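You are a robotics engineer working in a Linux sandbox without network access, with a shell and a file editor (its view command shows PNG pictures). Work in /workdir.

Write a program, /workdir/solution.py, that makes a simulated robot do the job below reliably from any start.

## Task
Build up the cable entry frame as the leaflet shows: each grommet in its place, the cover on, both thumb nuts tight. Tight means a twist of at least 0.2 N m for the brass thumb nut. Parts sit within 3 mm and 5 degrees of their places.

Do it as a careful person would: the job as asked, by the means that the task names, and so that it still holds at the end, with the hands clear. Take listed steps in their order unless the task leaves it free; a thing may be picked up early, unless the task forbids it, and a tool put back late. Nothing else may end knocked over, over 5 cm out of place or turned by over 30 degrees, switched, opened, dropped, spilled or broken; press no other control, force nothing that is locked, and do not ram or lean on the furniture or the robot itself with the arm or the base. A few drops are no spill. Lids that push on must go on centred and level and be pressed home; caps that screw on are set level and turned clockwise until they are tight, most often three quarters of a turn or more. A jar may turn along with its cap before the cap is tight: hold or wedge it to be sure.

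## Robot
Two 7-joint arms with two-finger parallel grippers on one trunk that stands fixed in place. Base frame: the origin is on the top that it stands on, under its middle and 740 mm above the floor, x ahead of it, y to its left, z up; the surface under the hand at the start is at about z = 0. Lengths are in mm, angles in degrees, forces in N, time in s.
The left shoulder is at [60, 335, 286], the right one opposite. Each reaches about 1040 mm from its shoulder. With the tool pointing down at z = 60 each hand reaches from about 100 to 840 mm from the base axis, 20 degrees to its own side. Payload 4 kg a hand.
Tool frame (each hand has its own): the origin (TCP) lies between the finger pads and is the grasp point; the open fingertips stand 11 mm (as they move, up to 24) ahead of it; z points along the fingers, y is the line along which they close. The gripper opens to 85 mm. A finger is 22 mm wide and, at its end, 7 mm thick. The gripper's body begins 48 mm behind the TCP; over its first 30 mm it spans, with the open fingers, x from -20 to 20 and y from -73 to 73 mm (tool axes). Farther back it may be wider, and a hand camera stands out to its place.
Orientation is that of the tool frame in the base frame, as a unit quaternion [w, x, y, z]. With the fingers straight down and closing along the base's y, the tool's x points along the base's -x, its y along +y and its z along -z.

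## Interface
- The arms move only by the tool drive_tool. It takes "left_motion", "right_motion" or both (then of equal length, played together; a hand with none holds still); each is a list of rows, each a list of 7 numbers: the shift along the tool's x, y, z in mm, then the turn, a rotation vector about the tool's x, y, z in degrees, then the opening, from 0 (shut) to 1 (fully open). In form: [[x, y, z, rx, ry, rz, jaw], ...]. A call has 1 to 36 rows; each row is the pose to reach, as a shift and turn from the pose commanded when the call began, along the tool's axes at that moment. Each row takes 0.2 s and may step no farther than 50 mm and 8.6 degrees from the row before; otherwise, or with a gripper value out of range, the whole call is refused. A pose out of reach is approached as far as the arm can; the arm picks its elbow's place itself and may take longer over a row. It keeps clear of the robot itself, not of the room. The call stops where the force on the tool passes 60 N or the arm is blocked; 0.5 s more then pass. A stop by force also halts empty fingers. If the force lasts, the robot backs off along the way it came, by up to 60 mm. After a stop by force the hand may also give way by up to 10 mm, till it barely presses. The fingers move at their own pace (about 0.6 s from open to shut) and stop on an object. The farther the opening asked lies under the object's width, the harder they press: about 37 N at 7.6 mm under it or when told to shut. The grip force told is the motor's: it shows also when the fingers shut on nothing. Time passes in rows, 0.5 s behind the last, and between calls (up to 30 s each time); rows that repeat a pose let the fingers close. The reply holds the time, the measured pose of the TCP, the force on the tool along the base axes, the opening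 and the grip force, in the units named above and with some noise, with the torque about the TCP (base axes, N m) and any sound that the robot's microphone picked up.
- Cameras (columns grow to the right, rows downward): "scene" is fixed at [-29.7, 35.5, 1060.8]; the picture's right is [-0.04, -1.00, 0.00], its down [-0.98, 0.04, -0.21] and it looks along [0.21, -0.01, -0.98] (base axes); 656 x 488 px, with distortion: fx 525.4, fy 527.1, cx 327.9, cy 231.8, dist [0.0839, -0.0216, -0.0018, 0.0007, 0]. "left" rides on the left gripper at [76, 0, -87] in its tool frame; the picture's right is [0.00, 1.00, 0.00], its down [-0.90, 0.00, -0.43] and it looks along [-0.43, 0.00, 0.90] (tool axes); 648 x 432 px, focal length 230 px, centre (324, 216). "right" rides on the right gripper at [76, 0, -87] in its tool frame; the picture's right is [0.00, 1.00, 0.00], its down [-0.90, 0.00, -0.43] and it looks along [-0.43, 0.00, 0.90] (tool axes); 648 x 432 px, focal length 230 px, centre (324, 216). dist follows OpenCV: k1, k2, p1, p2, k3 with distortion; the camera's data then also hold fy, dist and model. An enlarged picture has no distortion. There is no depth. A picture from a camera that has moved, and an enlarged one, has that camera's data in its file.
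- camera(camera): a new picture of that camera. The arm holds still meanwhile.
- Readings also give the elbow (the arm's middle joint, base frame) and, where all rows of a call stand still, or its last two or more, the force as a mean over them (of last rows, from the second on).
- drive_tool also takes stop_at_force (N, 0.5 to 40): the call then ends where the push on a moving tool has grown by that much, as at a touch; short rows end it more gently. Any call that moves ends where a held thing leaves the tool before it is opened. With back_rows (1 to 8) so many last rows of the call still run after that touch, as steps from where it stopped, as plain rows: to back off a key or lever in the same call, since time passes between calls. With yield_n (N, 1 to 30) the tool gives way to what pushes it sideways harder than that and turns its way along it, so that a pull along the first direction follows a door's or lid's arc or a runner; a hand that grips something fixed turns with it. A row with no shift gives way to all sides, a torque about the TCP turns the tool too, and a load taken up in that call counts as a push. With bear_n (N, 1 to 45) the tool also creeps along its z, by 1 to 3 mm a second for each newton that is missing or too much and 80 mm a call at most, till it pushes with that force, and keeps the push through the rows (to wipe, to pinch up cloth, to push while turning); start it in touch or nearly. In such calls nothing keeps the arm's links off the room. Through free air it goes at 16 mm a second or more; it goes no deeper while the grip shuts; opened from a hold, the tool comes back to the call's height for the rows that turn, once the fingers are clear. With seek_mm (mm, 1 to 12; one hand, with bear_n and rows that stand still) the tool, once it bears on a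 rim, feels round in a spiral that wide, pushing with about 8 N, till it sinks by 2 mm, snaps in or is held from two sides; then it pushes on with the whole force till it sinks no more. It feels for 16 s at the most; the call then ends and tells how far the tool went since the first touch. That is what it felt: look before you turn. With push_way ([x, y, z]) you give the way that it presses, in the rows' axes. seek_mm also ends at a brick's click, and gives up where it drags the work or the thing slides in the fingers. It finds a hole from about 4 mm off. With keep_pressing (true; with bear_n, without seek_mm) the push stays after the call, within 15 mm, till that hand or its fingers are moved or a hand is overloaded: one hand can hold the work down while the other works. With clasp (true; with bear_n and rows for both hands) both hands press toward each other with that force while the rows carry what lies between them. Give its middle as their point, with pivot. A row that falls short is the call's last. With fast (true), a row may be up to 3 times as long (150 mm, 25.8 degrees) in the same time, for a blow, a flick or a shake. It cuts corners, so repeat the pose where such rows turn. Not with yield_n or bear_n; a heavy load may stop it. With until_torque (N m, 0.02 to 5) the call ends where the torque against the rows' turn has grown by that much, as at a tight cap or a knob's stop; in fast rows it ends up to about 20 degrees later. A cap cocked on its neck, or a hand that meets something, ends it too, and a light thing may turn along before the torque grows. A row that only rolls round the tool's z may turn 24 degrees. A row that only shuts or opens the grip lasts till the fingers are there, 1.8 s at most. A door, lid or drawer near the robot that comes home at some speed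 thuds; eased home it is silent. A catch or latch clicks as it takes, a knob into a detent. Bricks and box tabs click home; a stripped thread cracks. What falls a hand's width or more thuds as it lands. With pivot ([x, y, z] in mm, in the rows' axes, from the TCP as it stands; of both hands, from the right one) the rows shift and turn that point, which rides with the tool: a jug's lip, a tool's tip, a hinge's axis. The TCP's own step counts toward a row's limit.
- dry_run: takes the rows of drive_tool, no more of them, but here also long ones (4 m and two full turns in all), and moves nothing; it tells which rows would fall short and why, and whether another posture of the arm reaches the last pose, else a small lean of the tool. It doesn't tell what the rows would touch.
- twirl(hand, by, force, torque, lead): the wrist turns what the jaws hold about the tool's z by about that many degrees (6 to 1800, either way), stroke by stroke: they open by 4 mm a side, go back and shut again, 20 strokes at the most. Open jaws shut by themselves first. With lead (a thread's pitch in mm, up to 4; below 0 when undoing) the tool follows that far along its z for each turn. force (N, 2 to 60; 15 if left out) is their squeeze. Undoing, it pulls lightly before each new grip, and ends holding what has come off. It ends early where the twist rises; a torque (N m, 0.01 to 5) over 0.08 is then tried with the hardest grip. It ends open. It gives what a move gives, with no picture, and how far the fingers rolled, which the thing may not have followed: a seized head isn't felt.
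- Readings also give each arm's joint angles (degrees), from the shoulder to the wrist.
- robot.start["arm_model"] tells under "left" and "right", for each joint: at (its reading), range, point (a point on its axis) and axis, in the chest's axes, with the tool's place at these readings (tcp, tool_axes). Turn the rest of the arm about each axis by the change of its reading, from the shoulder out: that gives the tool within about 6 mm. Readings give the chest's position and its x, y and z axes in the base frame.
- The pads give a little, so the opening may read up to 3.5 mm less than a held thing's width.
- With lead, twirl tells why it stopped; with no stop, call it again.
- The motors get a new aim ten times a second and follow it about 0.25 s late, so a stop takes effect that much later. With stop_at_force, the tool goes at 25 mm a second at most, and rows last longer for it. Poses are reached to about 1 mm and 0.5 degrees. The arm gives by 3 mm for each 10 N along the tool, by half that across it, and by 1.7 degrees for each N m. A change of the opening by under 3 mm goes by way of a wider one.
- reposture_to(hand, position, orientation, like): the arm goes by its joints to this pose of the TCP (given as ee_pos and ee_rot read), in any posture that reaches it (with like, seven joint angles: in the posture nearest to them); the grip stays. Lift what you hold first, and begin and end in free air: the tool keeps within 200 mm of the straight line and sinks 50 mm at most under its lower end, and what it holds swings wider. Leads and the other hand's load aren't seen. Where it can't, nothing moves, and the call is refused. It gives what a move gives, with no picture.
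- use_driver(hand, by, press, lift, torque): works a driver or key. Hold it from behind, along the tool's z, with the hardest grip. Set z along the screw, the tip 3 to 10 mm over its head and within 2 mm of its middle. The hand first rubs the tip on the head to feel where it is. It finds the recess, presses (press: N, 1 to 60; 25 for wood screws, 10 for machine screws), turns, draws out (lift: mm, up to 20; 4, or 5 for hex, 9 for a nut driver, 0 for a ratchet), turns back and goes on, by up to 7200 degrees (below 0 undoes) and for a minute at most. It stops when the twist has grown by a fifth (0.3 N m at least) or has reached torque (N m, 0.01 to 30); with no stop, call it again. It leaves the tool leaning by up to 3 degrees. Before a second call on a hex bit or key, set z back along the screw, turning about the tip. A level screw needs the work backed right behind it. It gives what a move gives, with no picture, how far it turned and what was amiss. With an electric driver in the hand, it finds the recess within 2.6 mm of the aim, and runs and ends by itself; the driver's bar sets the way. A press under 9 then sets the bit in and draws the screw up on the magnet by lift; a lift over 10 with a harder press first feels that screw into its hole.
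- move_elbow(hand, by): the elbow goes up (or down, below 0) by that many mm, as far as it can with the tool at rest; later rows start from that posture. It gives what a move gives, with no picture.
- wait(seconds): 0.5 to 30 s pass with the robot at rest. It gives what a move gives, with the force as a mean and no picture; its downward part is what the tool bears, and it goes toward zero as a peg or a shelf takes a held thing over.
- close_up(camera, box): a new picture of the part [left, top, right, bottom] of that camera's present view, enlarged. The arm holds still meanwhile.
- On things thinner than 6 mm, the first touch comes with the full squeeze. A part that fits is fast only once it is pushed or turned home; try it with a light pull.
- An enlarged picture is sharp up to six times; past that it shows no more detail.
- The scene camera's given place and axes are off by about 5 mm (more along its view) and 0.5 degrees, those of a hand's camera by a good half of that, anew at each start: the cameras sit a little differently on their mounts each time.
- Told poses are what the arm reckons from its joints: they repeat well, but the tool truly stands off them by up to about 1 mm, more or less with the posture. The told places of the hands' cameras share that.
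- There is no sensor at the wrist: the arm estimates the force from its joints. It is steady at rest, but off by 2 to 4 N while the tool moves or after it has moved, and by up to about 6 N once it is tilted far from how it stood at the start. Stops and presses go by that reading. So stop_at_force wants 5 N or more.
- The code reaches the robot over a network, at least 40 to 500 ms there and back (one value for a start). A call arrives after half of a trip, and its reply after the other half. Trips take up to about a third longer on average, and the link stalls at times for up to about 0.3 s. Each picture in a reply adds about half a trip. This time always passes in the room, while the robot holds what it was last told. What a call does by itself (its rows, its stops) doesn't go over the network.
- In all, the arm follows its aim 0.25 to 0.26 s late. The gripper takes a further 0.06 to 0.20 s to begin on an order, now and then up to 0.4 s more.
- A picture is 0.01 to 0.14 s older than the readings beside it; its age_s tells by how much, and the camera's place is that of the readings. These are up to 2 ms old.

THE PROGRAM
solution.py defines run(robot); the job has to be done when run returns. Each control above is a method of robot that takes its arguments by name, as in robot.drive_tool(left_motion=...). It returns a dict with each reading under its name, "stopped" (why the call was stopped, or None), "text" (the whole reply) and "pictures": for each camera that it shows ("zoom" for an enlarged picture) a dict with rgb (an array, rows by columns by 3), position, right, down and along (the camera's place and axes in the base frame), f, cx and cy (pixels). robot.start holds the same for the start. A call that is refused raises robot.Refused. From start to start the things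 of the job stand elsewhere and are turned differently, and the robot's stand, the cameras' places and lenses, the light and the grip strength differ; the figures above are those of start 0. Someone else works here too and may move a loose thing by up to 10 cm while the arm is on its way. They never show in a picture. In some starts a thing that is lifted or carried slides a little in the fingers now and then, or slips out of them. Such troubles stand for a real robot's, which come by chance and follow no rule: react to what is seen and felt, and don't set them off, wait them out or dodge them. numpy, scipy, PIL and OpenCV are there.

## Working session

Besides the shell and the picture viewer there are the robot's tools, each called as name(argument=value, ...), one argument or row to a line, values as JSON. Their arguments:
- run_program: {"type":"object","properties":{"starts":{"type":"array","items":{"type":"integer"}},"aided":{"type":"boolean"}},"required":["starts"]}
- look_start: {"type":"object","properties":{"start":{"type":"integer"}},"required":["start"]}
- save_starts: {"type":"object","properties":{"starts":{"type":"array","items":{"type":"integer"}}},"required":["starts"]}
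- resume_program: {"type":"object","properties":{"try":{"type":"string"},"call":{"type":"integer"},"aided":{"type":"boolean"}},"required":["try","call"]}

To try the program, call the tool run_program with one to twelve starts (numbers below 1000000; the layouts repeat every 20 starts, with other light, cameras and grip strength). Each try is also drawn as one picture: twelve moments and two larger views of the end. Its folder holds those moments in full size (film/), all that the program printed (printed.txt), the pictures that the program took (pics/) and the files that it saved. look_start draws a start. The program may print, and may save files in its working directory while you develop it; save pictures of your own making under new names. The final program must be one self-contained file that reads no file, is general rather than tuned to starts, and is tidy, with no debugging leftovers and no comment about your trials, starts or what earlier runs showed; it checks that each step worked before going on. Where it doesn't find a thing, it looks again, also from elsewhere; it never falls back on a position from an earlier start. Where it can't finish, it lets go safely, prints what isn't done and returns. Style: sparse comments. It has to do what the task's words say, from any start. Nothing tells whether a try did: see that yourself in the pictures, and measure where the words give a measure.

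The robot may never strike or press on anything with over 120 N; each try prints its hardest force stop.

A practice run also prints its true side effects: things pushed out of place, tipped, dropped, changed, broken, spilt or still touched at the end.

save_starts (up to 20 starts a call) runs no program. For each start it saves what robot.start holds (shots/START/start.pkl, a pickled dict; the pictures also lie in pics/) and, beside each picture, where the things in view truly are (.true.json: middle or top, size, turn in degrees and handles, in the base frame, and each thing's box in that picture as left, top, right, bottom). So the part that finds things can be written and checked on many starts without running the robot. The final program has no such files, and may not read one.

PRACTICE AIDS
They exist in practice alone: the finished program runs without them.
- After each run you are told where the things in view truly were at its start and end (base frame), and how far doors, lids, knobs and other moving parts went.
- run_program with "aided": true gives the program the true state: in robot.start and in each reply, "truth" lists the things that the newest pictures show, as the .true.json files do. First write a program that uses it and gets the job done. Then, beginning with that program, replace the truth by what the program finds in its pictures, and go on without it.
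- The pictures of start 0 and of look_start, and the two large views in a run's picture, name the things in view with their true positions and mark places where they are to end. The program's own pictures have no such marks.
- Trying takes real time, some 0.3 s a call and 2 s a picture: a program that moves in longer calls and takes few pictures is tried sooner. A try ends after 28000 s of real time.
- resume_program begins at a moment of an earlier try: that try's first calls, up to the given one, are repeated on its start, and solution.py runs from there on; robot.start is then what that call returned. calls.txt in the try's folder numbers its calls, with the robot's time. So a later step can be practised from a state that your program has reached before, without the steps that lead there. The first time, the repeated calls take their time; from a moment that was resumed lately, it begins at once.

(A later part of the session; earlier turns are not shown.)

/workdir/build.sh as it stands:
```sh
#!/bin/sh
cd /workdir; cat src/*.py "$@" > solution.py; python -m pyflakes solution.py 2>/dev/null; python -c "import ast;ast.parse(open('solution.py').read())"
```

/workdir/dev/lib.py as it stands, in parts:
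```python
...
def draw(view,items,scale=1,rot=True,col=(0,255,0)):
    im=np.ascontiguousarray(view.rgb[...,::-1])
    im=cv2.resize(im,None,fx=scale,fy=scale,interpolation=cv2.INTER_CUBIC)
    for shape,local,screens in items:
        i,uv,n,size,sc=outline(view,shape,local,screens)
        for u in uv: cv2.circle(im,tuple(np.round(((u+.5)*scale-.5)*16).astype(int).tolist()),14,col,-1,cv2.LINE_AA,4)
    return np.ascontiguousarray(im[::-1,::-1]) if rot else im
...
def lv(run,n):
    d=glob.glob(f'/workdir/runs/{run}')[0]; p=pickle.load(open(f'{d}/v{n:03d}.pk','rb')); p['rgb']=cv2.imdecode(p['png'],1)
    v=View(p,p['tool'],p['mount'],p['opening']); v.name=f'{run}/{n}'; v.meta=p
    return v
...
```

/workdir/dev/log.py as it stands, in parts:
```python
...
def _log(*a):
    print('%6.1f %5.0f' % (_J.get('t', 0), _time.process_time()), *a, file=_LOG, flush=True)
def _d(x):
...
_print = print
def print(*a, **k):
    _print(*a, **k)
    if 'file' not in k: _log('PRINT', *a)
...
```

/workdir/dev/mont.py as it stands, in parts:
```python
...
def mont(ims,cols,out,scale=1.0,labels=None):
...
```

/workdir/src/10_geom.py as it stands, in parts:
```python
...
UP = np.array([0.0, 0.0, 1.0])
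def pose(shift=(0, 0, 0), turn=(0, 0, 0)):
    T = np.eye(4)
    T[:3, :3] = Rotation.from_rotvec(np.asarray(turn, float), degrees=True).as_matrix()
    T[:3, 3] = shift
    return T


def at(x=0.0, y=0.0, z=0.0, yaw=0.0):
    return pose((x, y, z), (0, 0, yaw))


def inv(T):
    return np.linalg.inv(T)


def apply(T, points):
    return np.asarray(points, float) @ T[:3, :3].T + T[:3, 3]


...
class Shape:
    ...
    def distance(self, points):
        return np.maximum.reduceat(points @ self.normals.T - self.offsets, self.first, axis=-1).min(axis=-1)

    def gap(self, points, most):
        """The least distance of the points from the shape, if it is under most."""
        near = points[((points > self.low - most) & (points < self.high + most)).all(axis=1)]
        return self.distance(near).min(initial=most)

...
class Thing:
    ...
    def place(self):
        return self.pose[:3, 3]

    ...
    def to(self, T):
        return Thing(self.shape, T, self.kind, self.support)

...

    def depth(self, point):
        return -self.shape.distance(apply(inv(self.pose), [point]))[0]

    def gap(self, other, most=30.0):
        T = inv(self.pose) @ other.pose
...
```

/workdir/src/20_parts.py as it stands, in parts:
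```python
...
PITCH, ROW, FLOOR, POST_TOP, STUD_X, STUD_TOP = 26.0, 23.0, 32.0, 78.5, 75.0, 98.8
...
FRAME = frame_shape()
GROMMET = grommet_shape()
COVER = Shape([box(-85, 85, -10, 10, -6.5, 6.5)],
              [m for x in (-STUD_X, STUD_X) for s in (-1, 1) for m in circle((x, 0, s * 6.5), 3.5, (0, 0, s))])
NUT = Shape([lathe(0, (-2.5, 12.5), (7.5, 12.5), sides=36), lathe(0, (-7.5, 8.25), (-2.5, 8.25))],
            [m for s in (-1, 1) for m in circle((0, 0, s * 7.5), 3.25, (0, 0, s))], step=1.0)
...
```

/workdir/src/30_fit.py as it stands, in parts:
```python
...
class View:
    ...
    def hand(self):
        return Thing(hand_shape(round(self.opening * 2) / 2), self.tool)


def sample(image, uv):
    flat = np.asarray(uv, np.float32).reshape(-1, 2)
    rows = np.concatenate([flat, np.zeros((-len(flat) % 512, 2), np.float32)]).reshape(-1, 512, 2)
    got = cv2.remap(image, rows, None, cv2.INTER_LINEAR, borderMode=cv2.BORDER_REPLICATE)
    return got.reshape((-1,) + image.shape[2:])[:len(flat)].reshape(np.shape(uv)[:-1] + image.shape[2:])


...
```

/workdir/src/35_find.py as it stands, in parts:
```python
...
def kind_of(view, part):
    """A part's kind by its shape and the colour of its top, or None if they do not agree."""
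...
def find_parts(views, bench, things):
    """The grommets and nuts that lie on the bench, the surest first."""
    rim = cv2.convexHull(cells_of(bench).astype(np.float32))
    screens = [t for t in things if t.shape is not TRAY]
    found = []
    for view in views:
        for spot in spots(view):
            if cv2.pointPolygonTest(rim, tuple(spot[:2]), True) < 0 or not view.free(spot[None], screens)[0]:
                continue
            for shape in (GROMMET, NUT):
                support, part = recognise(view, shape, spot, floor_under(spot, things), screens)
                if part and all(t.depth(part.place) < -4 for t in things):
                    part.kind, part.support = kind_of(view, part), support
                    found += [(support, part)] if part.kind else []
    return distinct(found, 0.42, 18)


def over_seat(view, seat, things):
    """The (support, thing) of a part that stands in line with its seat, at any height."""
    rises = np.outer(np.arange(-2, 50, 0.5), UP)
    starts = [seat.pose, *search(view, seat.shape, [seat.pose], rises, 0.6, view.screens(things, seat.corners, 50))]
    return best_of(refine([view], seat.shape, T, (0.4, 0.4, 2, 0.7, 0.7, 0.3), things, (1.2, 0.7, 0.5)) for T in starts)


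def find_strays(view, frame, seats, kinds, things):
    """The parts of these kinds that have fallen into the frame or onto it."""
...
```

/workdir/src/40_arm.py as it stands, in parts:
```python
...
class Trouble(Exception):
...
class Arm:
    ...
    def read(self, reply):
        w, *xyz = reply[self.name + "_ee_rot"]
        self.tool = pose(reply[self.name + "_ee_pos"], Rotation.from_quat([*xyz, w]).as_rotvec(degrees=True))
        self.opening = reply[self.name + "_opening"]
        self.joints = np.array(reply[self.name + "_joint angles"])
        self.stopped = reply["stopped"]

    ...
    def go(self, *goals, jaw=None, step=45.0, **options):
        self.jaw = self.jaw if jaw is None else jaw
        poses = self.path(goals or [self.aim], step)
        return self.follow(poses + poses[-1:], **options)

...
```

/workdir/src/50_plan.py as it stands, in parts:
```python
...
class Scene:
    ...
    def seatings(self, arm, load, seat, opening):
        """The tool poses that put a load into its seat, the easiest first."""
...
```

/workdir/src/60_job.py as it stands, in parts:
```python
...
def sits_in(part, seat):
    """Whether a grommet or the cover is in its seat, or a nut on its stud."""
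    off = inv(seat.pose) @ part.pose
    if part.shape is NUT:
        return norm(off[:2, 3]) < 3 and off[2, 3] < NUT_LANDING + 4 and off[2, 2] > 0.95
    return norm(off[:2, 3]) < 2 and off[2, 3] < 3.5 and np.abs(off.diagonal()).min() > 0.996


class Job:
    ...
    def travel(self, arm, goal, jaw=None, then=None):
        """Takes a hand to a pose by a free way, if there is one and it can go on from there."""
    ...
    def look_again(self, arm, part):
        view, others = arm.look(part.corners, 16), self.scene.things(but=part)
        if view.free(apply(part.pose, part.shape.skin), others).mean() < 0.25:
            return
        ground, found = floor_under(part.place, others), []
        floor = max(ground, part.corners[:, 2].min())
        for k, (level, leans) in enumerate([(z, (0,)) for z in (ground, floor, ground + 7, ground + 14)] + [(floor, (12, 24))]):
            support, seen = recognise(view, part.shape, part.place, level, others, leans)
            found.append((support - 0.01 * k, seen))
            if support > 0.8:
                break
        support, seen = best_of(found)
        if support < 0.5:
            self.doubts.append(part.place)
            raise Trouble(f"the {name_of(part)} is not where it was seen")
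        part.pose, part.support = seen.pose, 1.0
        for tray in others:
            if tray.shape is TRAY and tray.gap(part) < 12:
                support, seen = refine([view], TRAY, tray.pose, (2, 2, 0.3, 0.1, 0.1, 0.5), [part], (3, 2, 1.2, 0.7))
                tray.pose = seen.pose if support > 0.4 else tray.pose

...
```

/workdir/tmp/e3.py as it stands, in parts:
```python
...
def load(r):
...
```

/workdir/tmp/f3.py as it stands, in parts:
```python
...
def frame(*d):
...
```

```bash
cd /workdir; python - <<'E'
def sub(f, a, b):
    s = open(f).read()
    assert s.count(a) == 1, (f, s.count(a), a)
    open(f, 'w').write(s.replace(a, b))
sub('src/35_find.py', "all(t.depth(part.place) < -4 for t in things)", "all(t.gap(part) > -3.5 for t in things)")
sub('src/10_geom.py', '''    def depth(self, point):
        return -self.shape.distance(apply(inv(self.pose), [point]))[0]

''', '')
sub('src/60_job.py', '''        if support < 0.5:
            self.doubts''', '''        if support < 0.56:
            self.doubts''')
E
cat > tmp/e7.py <<'E'
exec(open('dev/lib.py').read())
import time
def seats_all():
    rows=[['grey','blue','black','grey','red'],['green','red','grey','blue','black']]
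    return [Thing(GROMMET, at((c - 2) * PITCH, 0, FLOOR + (r + 0.5) * ROW), kind) for r,row in enumerate(rows) for c, kind in enumerate(row)]+[Thing(COVER, at(z=POST_TOP + 6.5), "cover")]+[Thing(NUT, at(x, 0, POST_TOP + 20.5), "nut") for x in (-STUD_X, STUD_X)]
if __name__=='__main__':
  for run in ('013_start24','013_start25','013_start30','013_start36'):
    n=int(sorted(glob.glob(f'runs/{run}/v*.pk'))[-1][-6:-3]); v=lv(run,n); fr=Thing(FRAME,v.meta['frame'])
    S=[s.to(fr.pose@s.pose) for s in seats_all()]
    t0=time.process_time()
    r=find_strays(v,fr,S[11:],{'nut'},[fr]+S[:11])
    print(run,v.tool[:3,3],[(p.kind,apply(inv(fr.pose),p.place),[sits_in(p,s) for s in S[11:]]) for p in r],time.process_time()-t0)
E
python tmp/e7.py; cat > dev/drop.py <<'E'

import random as _rnd
_PLAN = {}
def _drop(job, why):
    arm = job.active; jaw = arm.jaw
    _log('INJECT', why, _d(job.load.to(arm.tool @ job.load.pose))); _print('INJECT %.0f' % _J['t'], why, job.load.kind)
    arm.go(jaw=job.width + 14); arm.go(jaw=jaw)
    raise Trouble('injected slip')
def _insert(self, seat, f=Job.insert):
    k = len(self.scene.fitted)
    if not _PLAN:
        r = _rnd.Random(str(self.robot.start['left_ee_pos']))
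        for n in r.sample(range(10), 2): _PLAN[n] = r.choice(['over', 'rib', 'wrong', 'side', 'transit', 'transit'])
        _PLAN[10] = r.choice([None, 'over', 'low', 'side', 'transit'])
        _PLAN[r.choice([11, 12])] = r.choice(['over', 'low', 'wrong', 'side', 'transit'])
        _PLAN['r'] = r
    how, r = _PLAN.pop(k, None), _PLAN['r']
    if how:
        arm, scene, shape = self.active, self.scene, seat.shape
        entry = (POST_TOP if shape is GROMMET else STUD_TOP) + shape.high[2] - seat.place[2]
        tools = scene.seatings(arm, self.load, seat, self.width)
        s = -1 if seat.place[0] > 0 else 1
        d = {'over': (0, 0, 25), 'low': (0, 0, 3), 'rib': (13 * s, 0, 25), 'wrong': (26 * s, 0, 10), 'side': (0, r.choice([-30, 30]) if shape is COVER else r.choice([-14, 14]), 25),
             'transit': (r.uniform(-60, 60), r.choice([-1, 1]) * r.uniform(40, 90), 25)}[how]
        for T in tools:
            if self.travel(arm, pose(scene.frame.pose[:3, :3] @ d + entry * UP) @ T): _drop(self, how)
    return f(self, seat)
Job.insert = _insert
E
./build.sh dev/log.py
```

```text
013_start24 [275.6  90.1 160.5] [] 21.950924318
013_start25 [274.4 -58.  157.9] [] 20.262149087
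013_start30 [225.   89.8 160. ] [] 20.299089773
013_start36 [173.3 -11.4 159.4] [] 22.442463247999996
```

```bash
cd /workdir; cat > tmp/e8.py <<'E'
exec(open('tmp/e7.py').read().split("if __name__")[0])
ims=[]
for run in ('013_start24','013_start25','013_start30','013_start36'):
    n=int(sorted(glob.glob(f'runs/{run}/v*.pk'))[-1][-6:-3]); v=lv(run,n); fr=Thing(FRAME,v.meta['frame'])
    S=[s.to(fr.pose@s.pose) for s in seats_all()]
    R=[over_seat(v,s,[fr]+S[:11]) for s in S[11:]]
    print(run,[(round(s,2),apply(inv(fr.pose),p.place),kind_of(v,p)) for s,p in R])
    ims.append(draw(v,[(NUT,inv(v.camera)@p.pose,[v.hand()]) for s,p in R]))
mont(ims,2,'tmp/a.png')
E
python tmp/e8.py
```

```text
013_start24 [(np.float64(0.44), array([-74.97,  -0.01, 105.88]), None), (np.float64(0.16), array([75.01, -0.02, 98.73]), None)]
013_start25 [(np.float64(0.45), array([-74.98,  -0.  , 104.27]), None), (np.float64(0.05), array([75.01, -0.01, 98.93]), None)]
013_start30 [(np.float64(0.54), array([-75.  ,   0.02,  99.32]), None), (np.float64(0.49), array([74.88,  0.09, 99.08]), None)]
013_start36 [(np.float64(0.75), array([-74.93,   0.06, 101.56]), None), (np.float64(0.05), array([74.99,  0.  , 99.01]), None)]
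```

View /workdir/tmp/a.png

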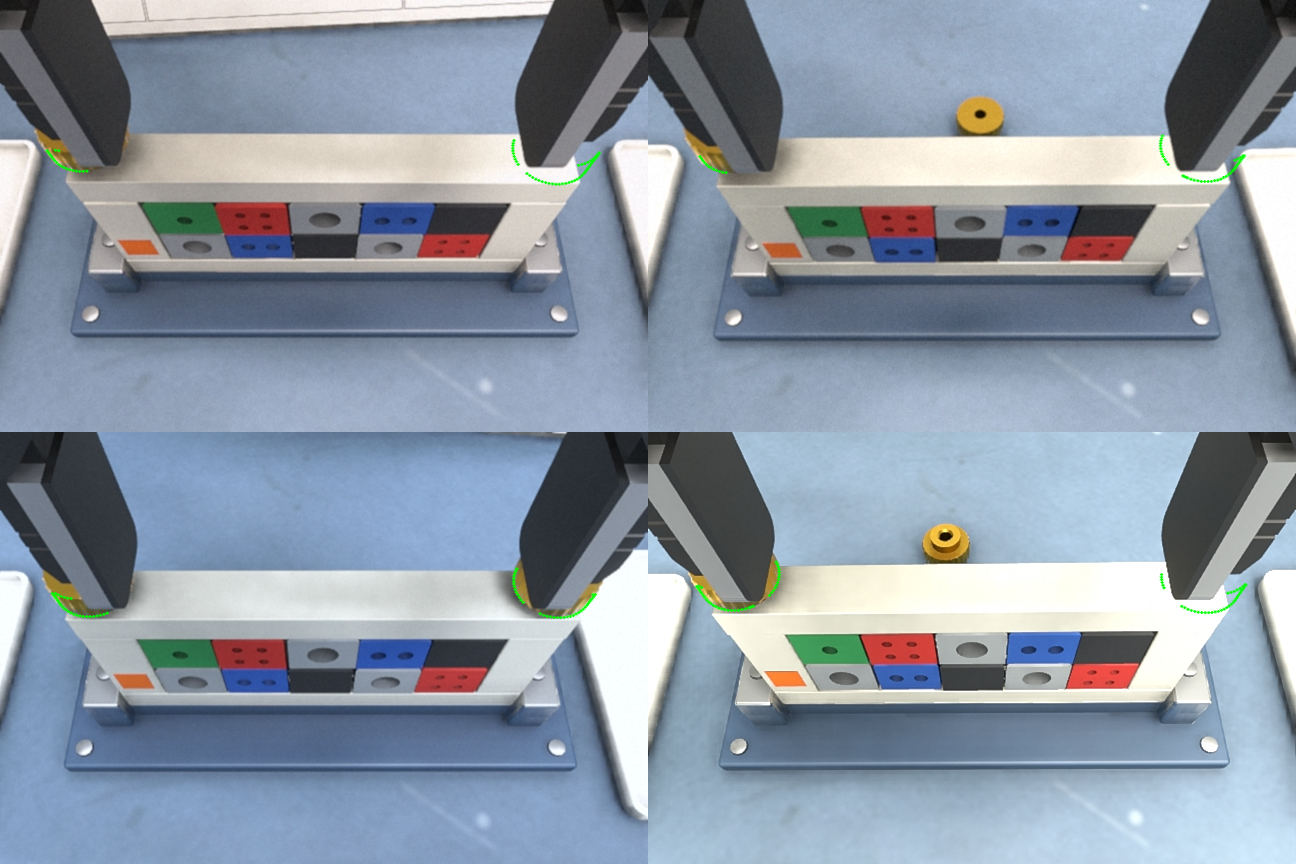

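```bash
cd /workdir; ./build.sh dev/log.py dev/drop.py
```

```text
(no output)
```

run_program(
  starts=[38,24,41,42,43,46,48,56],
)

```text
start 38: the program ran to its end; ended at 1865 s after 617 calls; force stops 0; side effects: none; picture: runs/017_start38/film.png
truly, at the start (base frame, mm): grey grommet middle [218.0, -129.0, 12.0], turned 6.0 degrees; blue grommet middle [387.0, -76.0, 12.0], turned -46.0 degrees; black grommet middle [383.0, -140.0, 12.0], turned 62.0 degrees; grey grommet middle [88.0, 82.0, 12.0], turned -171.0 degrees; red grommet middle [304.0, -420.0, 12.0], turned 46.0 degrees; green grommet middle [212.0, 263.0, 12.0], turned -20.0 degrees; red grommet middle [577.0, 107.0, 12.0], turned 67.0 degrees; grey grommet middle [303.0, 246.0, 16.0], turned -4.0 degrees; blue grommet middle [158.0, -185.0, 12.0], turned 105.0 degrees; black grommet middle [261.0, -332.0, 12.0], turned 90.0 degrees; frame cover middle [493.0, 181.0, 7.0], turned -17.0 degrees; brass thumb nut middle [226.0, -41.0, 8.0], turned 143.0 degrees; brass thumb nut middle [341.0, -291.0, 12.0], turned -45.0 degrees; white parts tray middle [338.0, -280.0, 6.0], turned -82.0 degrees; leaflet middle [549.0, -165.0, 133.0], turned -87.0 degrees
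truly, at the end (base frame, mm): grey grommet middle [310.0, -8.0, 44.0], turned 90.0 degrees; blue grommet middle [310.0, -34.0, 44.0], turned -91.0 degrees; black grommet middle [310.0, -60.0, 44.0], turned 90.0 degrees; grey grommet middle [427.0, -120.0, 10.0], turned -132.0 degrees; red grommet middle [310.0, -34.0, 67.0], turned 90.0 degrees; green grommet middle [310.0, -8.0, 67.0], turned -90.0 degrees; red grommet middle [310.0, -112.0, 44.0], turned -90.0 degrees; grey grommet middle [310.0, -86.0, 44.0], turned 90.0 degrees; blue grommet middle [310.0, -86.0, 67.0], turned 90.0 degrees; black grommet middle [310.0, -112.0, 67.0], turned 90.0 degrees; frame cover middle [493.0, 181.0, 7.0], turned -17.0 degrees; brass thumb nut middle [226.0, -41.0, 8.0], turned 143.0 degrees; brass thumb nut middle [341.0, -291.0, 12.0], turned -45.0 degrees; white parts tray middle [338.0, -280.0, 6.0], turned -82.0 degrees
The leaflet shows, from the mark on: bottom row grey blue black grey red - top row green red grey blue black
INJECT 322 side green
Looking again: injected slip
INJECT 467 rib grey
Looking again: injected slip
Looking again: nothing is seen of: grey grommet
Looking again: nothing is seen of: grey grommet
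Looking again: nothing is seen of: grey grommet
Looking again: nothing is seen of: grey grommet
Looking again: nothing is seen of: grey grommet
Looking again: nothing is seen of: grey grommet
Looking again: nothing is seen of: grey grommet
Looking again: nothing is seen of: grey grommet
Looking again: nothing is seen of: grey grommet
Looking again: nothing is seen of: grey grommet
Looking again: nothing is seen of: grey grommet
Not done, still to be fitted: grey grommet, cover, nut, nut
t 1864 cpu 1329 looks 167 mem 338

start 24: the program ran to its end; ended at 1328 s after 985 calls; force stops 0; side effects: none; picture: runs/017_start24/film.png
truly, at the start (base frame, mm): grey grommet middle [152.0, 86.0, 12.0], turned 71.0 degrees; blue grommet middle [157.0, 448.0, 12.0], turned -1.0 degrees; black grommet middle [444.0, 451.0, 12.0], turned -67.0 degrees; grey grommet middle [207.0, 395.0, 12.0], turned 36.0 degrees; red grommet middle [226.0, 59.0, 12.0], turned -127.0 degrees; green grommet middle [232.0, 193.0, 12.0], turned -168.0 degrees; red grommet middle [184.0, -32.0, 12.0], turned -14.0 degrees; grey grommet middle [412.0, 67.0, 12.0], turned -64.0 degrees; blue grommet middle [430.0, -195.0, 12.0], turned -173.0 degrees; black grommet middle [138.0, -261.0, 12.0], turned 170.0 degrees; frame cover middle [491.0, 368.0, 7.0], turned 179.0 degrees; brass thumb nut middle [309.0, -182.0, 12.0], turned -9.0 degrees; brass thumb nut middle [415.0, -84.0, 8.0], turned -142.0 degrees; leaflet middle [564.0, 100.0, 133.0], turned -86.0 degrees; white parts tray middle [310.0, 325.0, 6.0], turned -90.0 degrees; white parts tray middle [310.0, -145.0, 6.0], turned -90.0 degrees
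truly, at the end (base frame, mm): grey grommet middle [310.0, 64.0, 44.0], turned 90.0 degrees; blue grommet middle [310.0, 64.0, 67.0], turned -90.0 degrees; black grommet middle [310.0, 90.0, 44.0], turned -90.0 degrees; grey grommet middle [310.0, 90.0, 67.0], turned 90.0 degrees; red grommet middle [310.0, 38.0, 44.0], turned -90.0 degrees; green grommet middle [310.0, 142.0, 67.0], turned -90.0 degrees; red grommet middle [396.0, 124.0, 10.0], turned -110.0 degrees; grey grommet middle [310.0, 142.0, 44.0], turned -90.0 degrees; blue grommet middle [310.0, 116.0, 44.0], turned -90.0 degrees; black grommet middle [310.0, 38.0, 67.0], turned -90.0 degrees; frame cover middle [491.0, 368.0, 7.0], turned 179.0 degrees; brass thumb nut middle [309.0, -182.0, 12.0], turned -9.0 degrees; brass thumb nut middle [415.0, -84.0, 8.0], turned -142.0 degrees; white parts tray middle [310.0, 325.0, 6.0], turned -90.0 degrees; notebook middle [605.0, 510.0, 7.0], turned 6.0 degrees; clear cover middle [340.0, -840.0, 23.0], turned -90.0 degrees
The leaflet shows, from the mark on: bottom row grey blue black grey red - top row green red grey blue black
INJECT 124 transit grey
Looking again: injected slip
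INJECT 365 side red
Looking again: injected slip
Not done, still to be fitted: red grommet, cover, nut, nut
t 1328 cpu 299 looks 160 mem 341

start 41: the program ran to its end; ended at 2305 s after 1211 calls; force stops 0; side effects: none; picture: runs/017_start41/film.png
truly, at the start (base frame, mm): grey grommet middle [406.0, -194.0, 12.0], turned 138.0 degrees; blue grommet middle [146.0, 15.0, 12.0], turned -73.0 degrees; black grommet middle [158.0, 93.0, 12.0], turned 115.0 degrees; grey grommet middle [197.0, 235.0, 12.0], turned -134.0 degrees; red grommet middle [404.0, -257.0, 12.0], turned 112.0 degrees; green grommet middle [332.0, 129.0, 16.0], turned 129.0 degrees; red grommet middle [212.0, 41.0, 12.0], turned -156.0 degrees; grey grommet middle [463.0, 249.0, 12.0], turned 40.0 degrees; blue grommet middle [218.0, -132.0, 12.0], turned 28.0 degrees; black grommet middle [160.0, -175.0, 12.0], turned -152.0 degrees; frame cover middle [544.0, 65.0, 7.0], turned 139.0 degrees; brass thumb nut middle [388.0, -107.0, 8.0], turned -173.0 degrees; brass thumb nut middle [170.0, -280.0, 8.0], turned -52.0 degrees; leaflet middle [572.0, -276.0, 133.0], turned -86.0 degrees; white parts tray middle [310.0, -345.0, 6.0], turned -90.0 degrees; white parts tray middle [325.0, 144.0, 6.0], turned -92.0 degrees
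truly, at the end (base frame, mm): grey grommet middle [310.0, -58.0, 44.0], turned -90.0 degrees; blue grommet middle [310.0, -136.0, 67.0], turned 90.0 degrees; black grommet middle [310.0, -162.0, 67.0], turned 90.0 degrees; grey grommet middle [310.0, -136.0, 44.0], turned -90.0 degrees; red grommet middle [310.0, -162.0, 44.0], turned 90.0 degrees; green grommet middle [310.0, -58.0, 67.0], turned 90.0 degrees; red grommet middle [310.0, -84.0, 67.0], turned 90.0 degrees; grey grommet middle [310.0, -110.0, 67.0], turned -90.0 degrees; blue grommet middle [310.0, -84.0, 44.0], turned 90.0 degrees; black grommet middle [310.0, -110.0, 44.0], turned -90.0 degrees; frame cover middle [310.0, -110.0, 85.0], turned 90.0 degrees; brass thumb nut middle [310.0, -35.0, 99.0], turned 23.0 degrees; brass thumb nut middle [310.0, -185.0, 100.0], turned -100.0 degrees; white parts tray middle [310.0, -345.0, 6.0], turned -90.0 degrees; leaflet middle [572.0, -276.0, 133.0], turned -86.0 degrees
The leaflet shows, from the mark on: bottom row grey blue black grey red - top row green red grey blue black
Looking again: the blue grommet is not where it was seen
INJECT 215 side red
Looking again: injected slip
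INJECT 390 transit blue
Looking again: injected slip
Looking again: the left hand stopped: stopped in row 7 (left hand): the held thing left the tool; the commanded pose is now the measured one
INJECT 734 transit cover
Looking again: injected slip
Looking again: the left hand stopped: stopped in row 1 (left hand): the held thing left the tool; the commanded pose is now the measured one
Looking again: nothing is seen of: cover
Looking again: the cover is no longer held
Looking again: nothing is seen of: cover
Looking again: nothing is seen of: cover
INJECT 1903 transit nut
Looking again: injected slip
Done: all grommets are in place, the cover is on and both nuts are tight.
t 2304 cpu 1329 looks 226 mem 343

start 42: the program ran to its end; ended at 1565 s after 471 calls; force stops 0; side effects: none; picture: runs/017_start42/film.png
truly, at the start (base frame, mm): grey grommet middle [147.0, 50.0, 12.0], turned -45.0 degrees; blue grommet middle [499.0, 257.0, 12.0], turned 90.0 degrees; black grommet middle [529.0, 356.0, 12.0], turned -37.0 degrees; grey grommet middle [437.0, 451.0, 12.0], turned 125.0 degrees; red grommet middle [247.0, -277.0, 12.0], turned -48.0 degrees; green grommet middle [119.0, 227.0, 12.0], turned -170.0 degrees; red grommet middle [190.0, 206.0, 12.0], turned -106.0 degrees; grey grommet middle [427.0, 266.0, 12.0], turned 2.0 degrees; blue grommet middle [230.0, 97.0, 12.0], turned 99.0 degrees; black grommet middle [228.0, -10.0, 12.0], turned -121.0 degrees; frame cover middle [414.0, 130.0, 7.0], turned -99.0 degrees; brass thumb nut middle [158.0, -35.0, 8.0], turned 157.0 degrees; brass thumb nut middle [189.0, -94.0, 8.0], turned 177.0 degrees; leaflet middle [583.0, -14.0, 133.0], turned -87.0 degrees; white parts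 tray middle [310.0, -145.0, 6.0], turned -90.0 degrees; notebook middle [605.0, 510.0, 7.0], turned 6.0 degrees
truly, at the end (base frame, mm): grey grommet middle [310.0, 142.0, 44.0], turned -90.0 degrees; blue grommet middle [499.0, 257.0, 12.0], turned 90.0 degrees; black grommet middle [311.0, 39.0, 82.0], turned -85.0 degrees; grey grommet middle [437.0, 451.0, 12.0], turned 125.0 degrees; red grommet middle [247.0, -277.0, 12.0], turned -48.0 degrees; green grommet middle [119.0, 227.0, 12.0], turned -170.0 degrees; red grommet middle [310.0, 38.0, 44.0], turned -90.0 degrees; grey grommet middle [310.0, 64.0, 44.0], turned -90.0 degrees; blue grommet middle [310.0, 116.0, 44.0], turned 90.0 degrees; black grommet middle [310.0, 90.0, 44.0], turned -90.0 degrees; frame cover middle [414.0, 130.0, 7.0], turned -99.0 degrees; brass thumb nut middle [158.0, -35.0, 8.0], turned 157.0 degrees; brass thumb nut middle [189.0, -94.0, 8.0], turned 177.0 degrees; white parts tray middle [310.0, 325.0, 6.0], turned -90.0 degrees; clear cover middle [340.0, -840.0, 23.0], turned -90.0 degrees; notebook middle [605.0, 510.0, 7.0], turned 6.0 degrees
The leaflet shows, from the mark on: bottom row grey blue black grey red - top row green red grey blue black
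INJECT 209 over grey
Looking again: injected slip
Looking again: no hand gets at the grey grommet
INJECT 356 over black
Looking again: injected slip
Looking again: no hand gets at the black grommet
Looking again: no hand gets at the black grommet
Looking again: no hand gets at the black grommet
Looking again: no hand gets at the black grommet
Looking again: no hand gets at the black grommet
Looking again: no hand gets at the black grommet
Looking again: no hand gets at the black grommet
Looking again: no hand gets at the black grommet
Looking again: no hand gets at the black grommet
Looking again: no hand gets at the black grommet
Not done, still to be fitted: green grommet, red grommet, grey grommet, blue grommet, black grommet, cover, nut, nut
t 1564 cpu 1731 looks 146 mem 332

start 43: the program ran to its end; ended at 986 s after 531 calls; force stops 0; side effects: none; picture: runs/017_start43/film.png
truly, at the start (base frame, mm): grey grommet middle [208.0, -126.0, 12.0], turned 4.0 degrees; blue grommet middle [173.0, -49.0, 12.0], turned -125.0 degrees; black grommet middle [437.0, -19.0, 12.0], turned 69.0 degrees; grey grommet middle [229.0, 335.0, 16.0], turned -150.0 degrees; red grommet middle [421.0, 103.0, 12.0], turned 15.0 degrees; green grommet middle [248.0, 270.0, 16.0], turned -128.0 degrees; red grommet middle [340.0, 137.0, 12.0], turned -161.0 degrees; grey grommet middle [184.0, 115.0, 12.0], turned 111.0 degrees; blue grommet middle [238.0, -40.0, 12.0], turned -3.0 degrees; black grommet middle [418.0, 36.0, 12.0], turned 95.0 degrees; frame cover middle [430.0, 342.0, 7.0], turned -97.0 degrees; brass thumb nut middle [425.0, -209.0, 8.0], turned -150.0 degrees; brass thumb nut middle [357.0, -415.0, 8.0], turned -81.0 degrees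; notebook middle [605.0, 410.0, 7.0], turned 6.0 degrees; white parts tray middle [280.0, 273.0, 6.0], turned -89.0 degrees; leaflet middle [572.0, -69.0, 133.0], turned -92.0 degrees
truly, at the end (base frame, mm): grey grommet middle [310.0, 42.0, 44.0], turned -90.0 degrees; blue grommet middle [310.0, -36.0, 67.0], turned -90.0 degrees; black grommet middle [310.0, -62.0, 67.0], turned 90.0 degrees; grey grommet middle [310.0, -10.0, 67.0], turned -90.0 degrees; red grommet middle [310.0, 16.0, 67.0], turned 90.0 degrees; green grommet middle [310.0, 42.0, 67.0], turned -90.0 degrees; red grommet middle [310.0, -62.0, 44.0], turned 90.0 degrees; grey grommet middle [310.0, -36.0, 44.0], turned 90.0 degrees; blue grommet middle [310.0, 16.0, 44.0], turned -90.0 degrees; black grommet middle [310.0, -10.0, 44.0], turned 90.0 degrees; frame cover middle [310.0, -10.0, 85.0], turned 90.0 degrees; brass thumb nut middle [310.0, 65.0, 99.0], turned -111.0 degrees; brass thumb nut middle [310.0, -85.0, 99.0], turned 166.0 degrees; white parts tray middle [280.0, 273.0, 6.0], turned -89.0 degrees; white parts tray middle [310.0, -245.0, 6.0], turned -90.0 degrees
The leaflet shows, from the mark on: bottom row grey blue black grey red - top row green red grey blue black
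INJECT 102 transit black
Looking again: injected slip
INJECT 241 wrong grey
Looking again: injected slip
Looking again: no hand gets at the grey grommet
INJECT 511 low cover
Looking again: injected slip
INJECT 737 wrong nut
Looking again: injected slip
Done: all grommets are in place, the cover is on and both nuts are tight.
t 986 cpu 326 looks 98 mem 341

start 46: the program ran to its end; ended at 1009 s after 551 calls; force stops 0; side effects: none; picture: runs/017_start46/film.png
truly, at the start (base frame, mm): grey grommet middle [390.0, -52.0, 12.0], turned -35.0 degrees; blue grommet middle [113.0, 165.0, 12.0], turned 23.0 degrees; black grommet middle [184.0, 44.0, 12.0], turned 106.0 degrees; grey grommet middle [375.0, 115.0, 12.0], turned -145.0 degrees; red grommet middle [147.0, -168.0, 16.0], turned 82.0 degrees; green grommet middle [171.0, 171.0, 12.0], turned 38.0 degrees; red grommet middle [355.0, 50.0, 12.0], turned 17.0 degrees; grey grommet middle [222.0, 234.0, 16.0], turned 41.0 degrees; blue grommet middle [232.0, -358.0, 12.0], turned 26.0 degrees; black grommet middle [312.0, -7.0, 12.0], turned 79.0 degrees; frame cover middle [367.0, 299.0, 7.0], turned -91.0 degrees; brass thumb nut middle [393.0, -189.0, 8.0], turned -118.0 degrees; brass thumb nut middle [325.0, -77.0, 8.0], turned -72.0 degrees; leaflet middle [546.0, -60.0, 133.0], turned -83.0 degrees; notebook middle [555.0, 460.0, 7.0], turned 6.0 degrees; white parts tray middle [260.0, 275.0, 6.0], turned -90.0 degrees
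truly, at the end (base frame, mm): grey grommet middle [260.0, 40.0, 67.0], turned 90.0 degrees; blue grommet middle [260.0, 66.0, 44.0], turned 90.0 degrees; black grommet middle [260.0, 40.0, 44.0], turned 90.0 degrees; grey grommet middle [260.0, 92.0, 44.0], turned -90.0 degrees; red grommet middle [260.0, -12.0, 44.0], turned 91.0 degrees; green grommet middle [260.0, 92.0, 67.0], turned 90.0 degrees; red grommet middle [260.0, 66.0, 67.0], turned -90.0 degrees; grey grommet middle [260.0, 14.0, 44.0], turned 90.0 degrees; blue grommet middle [260.0, 14.0, 67.0], turned 90.0 degrees; black grommet middle [260.0, -12.0, 67.0], turned 90.0 degrees; frame cover middle [292.0, 40.0, 15.0], turned -89.0 degrees; brass thumb nut middle [393.0, -189.0, 8.0], turned -118.0 degrees; brass thumb nut middle [325.0, -77.0, 8.0], turned -72.0 degrees; white parts tray middle [260.0, 275.0, 6.0], turned -90.0 degrees; notebook middle [555.0, 460.0, 7.0], turned 6.0 degrees
The leaflet shows, from the mark on: bottom row grey blue black grey red - top row green red grey blue black
INJECT 88 side grey
Looking again: injected slip
INJECT 218 wrong blue
Looking again: injected slip
INJECT 592 side cover
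Looking again: injected slip
Looking again: there is no room to take: cover
Looking again: there is no room to take: cover
Looking again: there is no room to take: cover
Looking again: there is no room to take: cover
Looking again: there is no room to take: cover
Looking again: there is no room to take: cover
Looking again: there is no room to take: cover
Looking again: there is no room to take: cover
Looking again: there is no room to take: cover
Looking again: there is no room to take: cover
Not done, still to be fitted: cover, nut, nut
t 1009 cpu 441 looks 153 mem 336

start 48: the program ran to its end; ended at 911 s after 647 calls; force stops 0; side effects: none; picture: runs/017_start48/film.png
truly, at the start (base frame, mm): grey grommet middle [361.0, -39.0, 12.0], turned 150.0 degrees; blue grommet middle [197.0, 97.0, 12.0], turned 29.0 degrees; black grommet middle [435.0, 126.0, 12.0], turned -166.0 degrees; grey grommet middle [140.0, 95.0, 12.0], turned -136.0 degrees; red grommet middle [418.0, -19.0, 12.0], turned 59.0 degrees; green grommet middle [398.0, 431.0, 12.0], turned -83.0 degrees; red grommet middle [449.0, 339.0, 12.0], turned 63.0 degrees; grey grommet middle [295.0, 267.0, 16.0], turned -78.0 degrees; blue grommet middle [394.0, 46.0, 12.0], turned -140.0 degrees; black grommet middle [387.0, -153.0, 12.0], turned -82.0 degrees; frame cover middle [508.0, 251.0, 7.0], turned -167.0 degrees; brass thumb nut middle [184.0, -314.0, 8.0], turned 139.0 degrees; brass thumb nut middle [244.0, -131.0, 12.0], turned -87.0 degrees; leaflet middle [593.0, -59.0, 133.0], turned -82.0 degrees; white parts tray middle [327.0, 270.0, 6.0], turned -91.0 degrees; notebook middle [605.0, 460.0, 7.0], turned 6.0 degrees
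truly, at the end (base frame, mm): grey grommet middle [310.0, 14.0, 44.0], turned 90.0 degrees; blue grommet middle [310.0, 66.0, 44.0], turned 90.0 degrees; black grommet middle [310.0, -12.0, 67.0], turned -90.0 degrees; grey grommet middle [310.0, 40.0, 67.0], turned -90.0 degrees; red grommet middle [310.0, -12.0, 44.0], turned 91.0 degrees; green grommet middle [310.0, 92.0, 67.0], turned -90.0 degrees; red grommet middle [310.0, 66.0, 67.0], turned -90.0 degrees; grey grommet middle [310.0, 92.0, 44.0], turned -90.0 degrees; blue grommet middle [310.0, 14.0, 67.0], turned -90.0 degrees; black grommet middle [310.0, 40.0, 44.0], turned -90.0 degrees; frame cover middle [310.0, 40.0, 85.0], turned 90.0 degrees; brass thumb nut middle [182.0, -311.0, 8.0], turned 39.0 degrees; brass thumb nut middle [310.0, 115.0, 99.0], turned -42.0 degrees; white parts tray middle [327.0, 270.0, 6.0], turned -91.0 degrees
The leaflet shows, from the mark on: bottom row grey blue black grey red - top row green red grey blue black
INJECT 102 side blue
Looking again: injected slip
INJECT 307 over green
Looking again: injected slip
INJECT 570 over cover
Looking again: injected slip
INJECT 658 low nut
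Looking again: injected slip
Looking again: the right hand stopped: stopped in row 4 (right hand): the held thing left the tool; the commanded pose is now the measured one
Looking again: the left hand stopped: stopped in row 1 (left hand): the held thing left the tool; the commanded pose is now the measured one
Looking again: the left hand finds no way to its rest
Looking again: the left hand finds no way to its rest
Looking again: the left hand finds no way to its rest
Looking again: the left hand finds no way to its rest
Looking again: the left hand finds no way to its rest
Looking again: the left hand finds no way to its rest
Looking again: the left hand finds no way to its rest
The hands are not clear: the left hand finds no way to its rest
Not done, still to be fitted: nut
t 911 cpu 349 looks 100 mem 341

start 56: the program crashed; ended at 1648 s after 701 calls; force stops 0; side effects: none; picture: runs/017_start56/film.png
truly, at the start (base frame, mm): grey grommet middle [379.0, -20.0, 12.0], turned -114.0 degrees; blue grommet middle [246.0, 281.0, 16.0], turned 147.0 degrees; black grommet middle [273.0, 6.0, 12.0], turned 88.0 degrees; grey grommet middle [225.0, 375.0, 12.0], turned 94.0 degrees; red grommet middle [203.0, -395.0, 12.0], turned 0.0 degrees; green grommet middle [330.0, 276.0, 12.0], turned -81.0 degrees; red grommet middle [97.0, 112.0, 12.0], turned -5.0 degrees; grey grommet middle [191.0, 285.0, 16.0], turned 67.0 degrees; blue grommet middle [329.0, -36.0, 12.0], turned 176.0 degrees; black grommet middle [115.0, 31.0, 12.0], turned 155.0 degrees; frame cover middle [378.0, 150.0, 7.0], turned -89.0 degrees; brass thumb nut middle [360.0, -209.0, 8.0], turned 23.0 degrees; brass thumb nut middle [325.0, -83.0, 8.0], turned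 -24.0 degrees; leaflet middle [517.0, -46.0, 133.0], turned -93.0 degrees; notebook middle [505.0, 410.0, 7.0], turned 6.0 degrees; white parts tray middle [210.0, 225.0, 6.0], turned -90.0 degrees
truly, at the end (base frame, mm): grey grommet middle [210.0, -10.0, 67.0], turned -90.0 degrees; blue grommet middle [210.0, -36.0, 67.0], turned -90.0 degrees; black grommet middle [210.0, -10.0, 44.0], turned 90.0 degrees; grey grommet middle [210.0, -36.0, 44.0], turned 90.0 degrees; red grommet middle [210.0, 16.0, 67.0], turned 90.0 degrees; green grommet middle [210.0, 42.0, 67.0], turned -90.0 degrees; red grommet middle [210.0, -62.0, 44.0], turned 90.0 degrees; grey grommet middle [210.0, 42.0, 44.0], turned 90.0 degrees; blue grommet middle [210.0, 16.0, 44.0], turned 90.0 degrees; black grommet middle [210.0, -62.0, 67.0], turned 90.0 degrees; frame cover middle [210.0, -10.0, 85.0], turned -90.0 degrees; brass thumb nut middle [210.0, 65.0, 99.0], turned 123.0 degrees; brass thumb nut middle [210.0, -85.0, 99.0], turned -115.0 degrees; white parts tray middle [210.0, -245.0, 6.0], turned -90.0 degrees; white parts tray middle [210.0, 225.0, 6.0], turned -90.0 degrees; leaflet middle [517.0, -46.0, 133.0], turned -93.0 degrees
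The leaflet shows, from the mark on: bottom row grey blue black grey red - top row green red grey blue black
INJECT 320 wrong green
Looking again: injected slip
Looking again: there is no room to take: blue grommet
Looking again: the blue grommet does not go into its seat
INJECT 918 low cover
Looking again: injected slip
INJECT 1033 transit nut
Looking again: injected slip
Looking again: the right hand stopped: stopped in row 12 (right hand): the held thing left the tool; the commanded pose is now the measured one
Looking again: the left hand stopped: stopped in row 1 (left hand): the held thing left the tool; the commanded pose is now the measured one
Done: all grommets are in place, the cover is on and both nuts are tight.
Traceback (most recent call last):
  File "solution.py", line 1623, in run
    next(job.frame_views(200)); job.park(job.active)
                                ~~~~~~~~^^^^^^^^^^^^
  File "solution.py", line 1550, in g
    r = f(*a, **k)
  File "solution.py", line 1138, in park
    raise Trouble(f"the {arm.name} hand finds no way to its rest")
<run_path>.Trouble: the right hand finds no way to its rest
```

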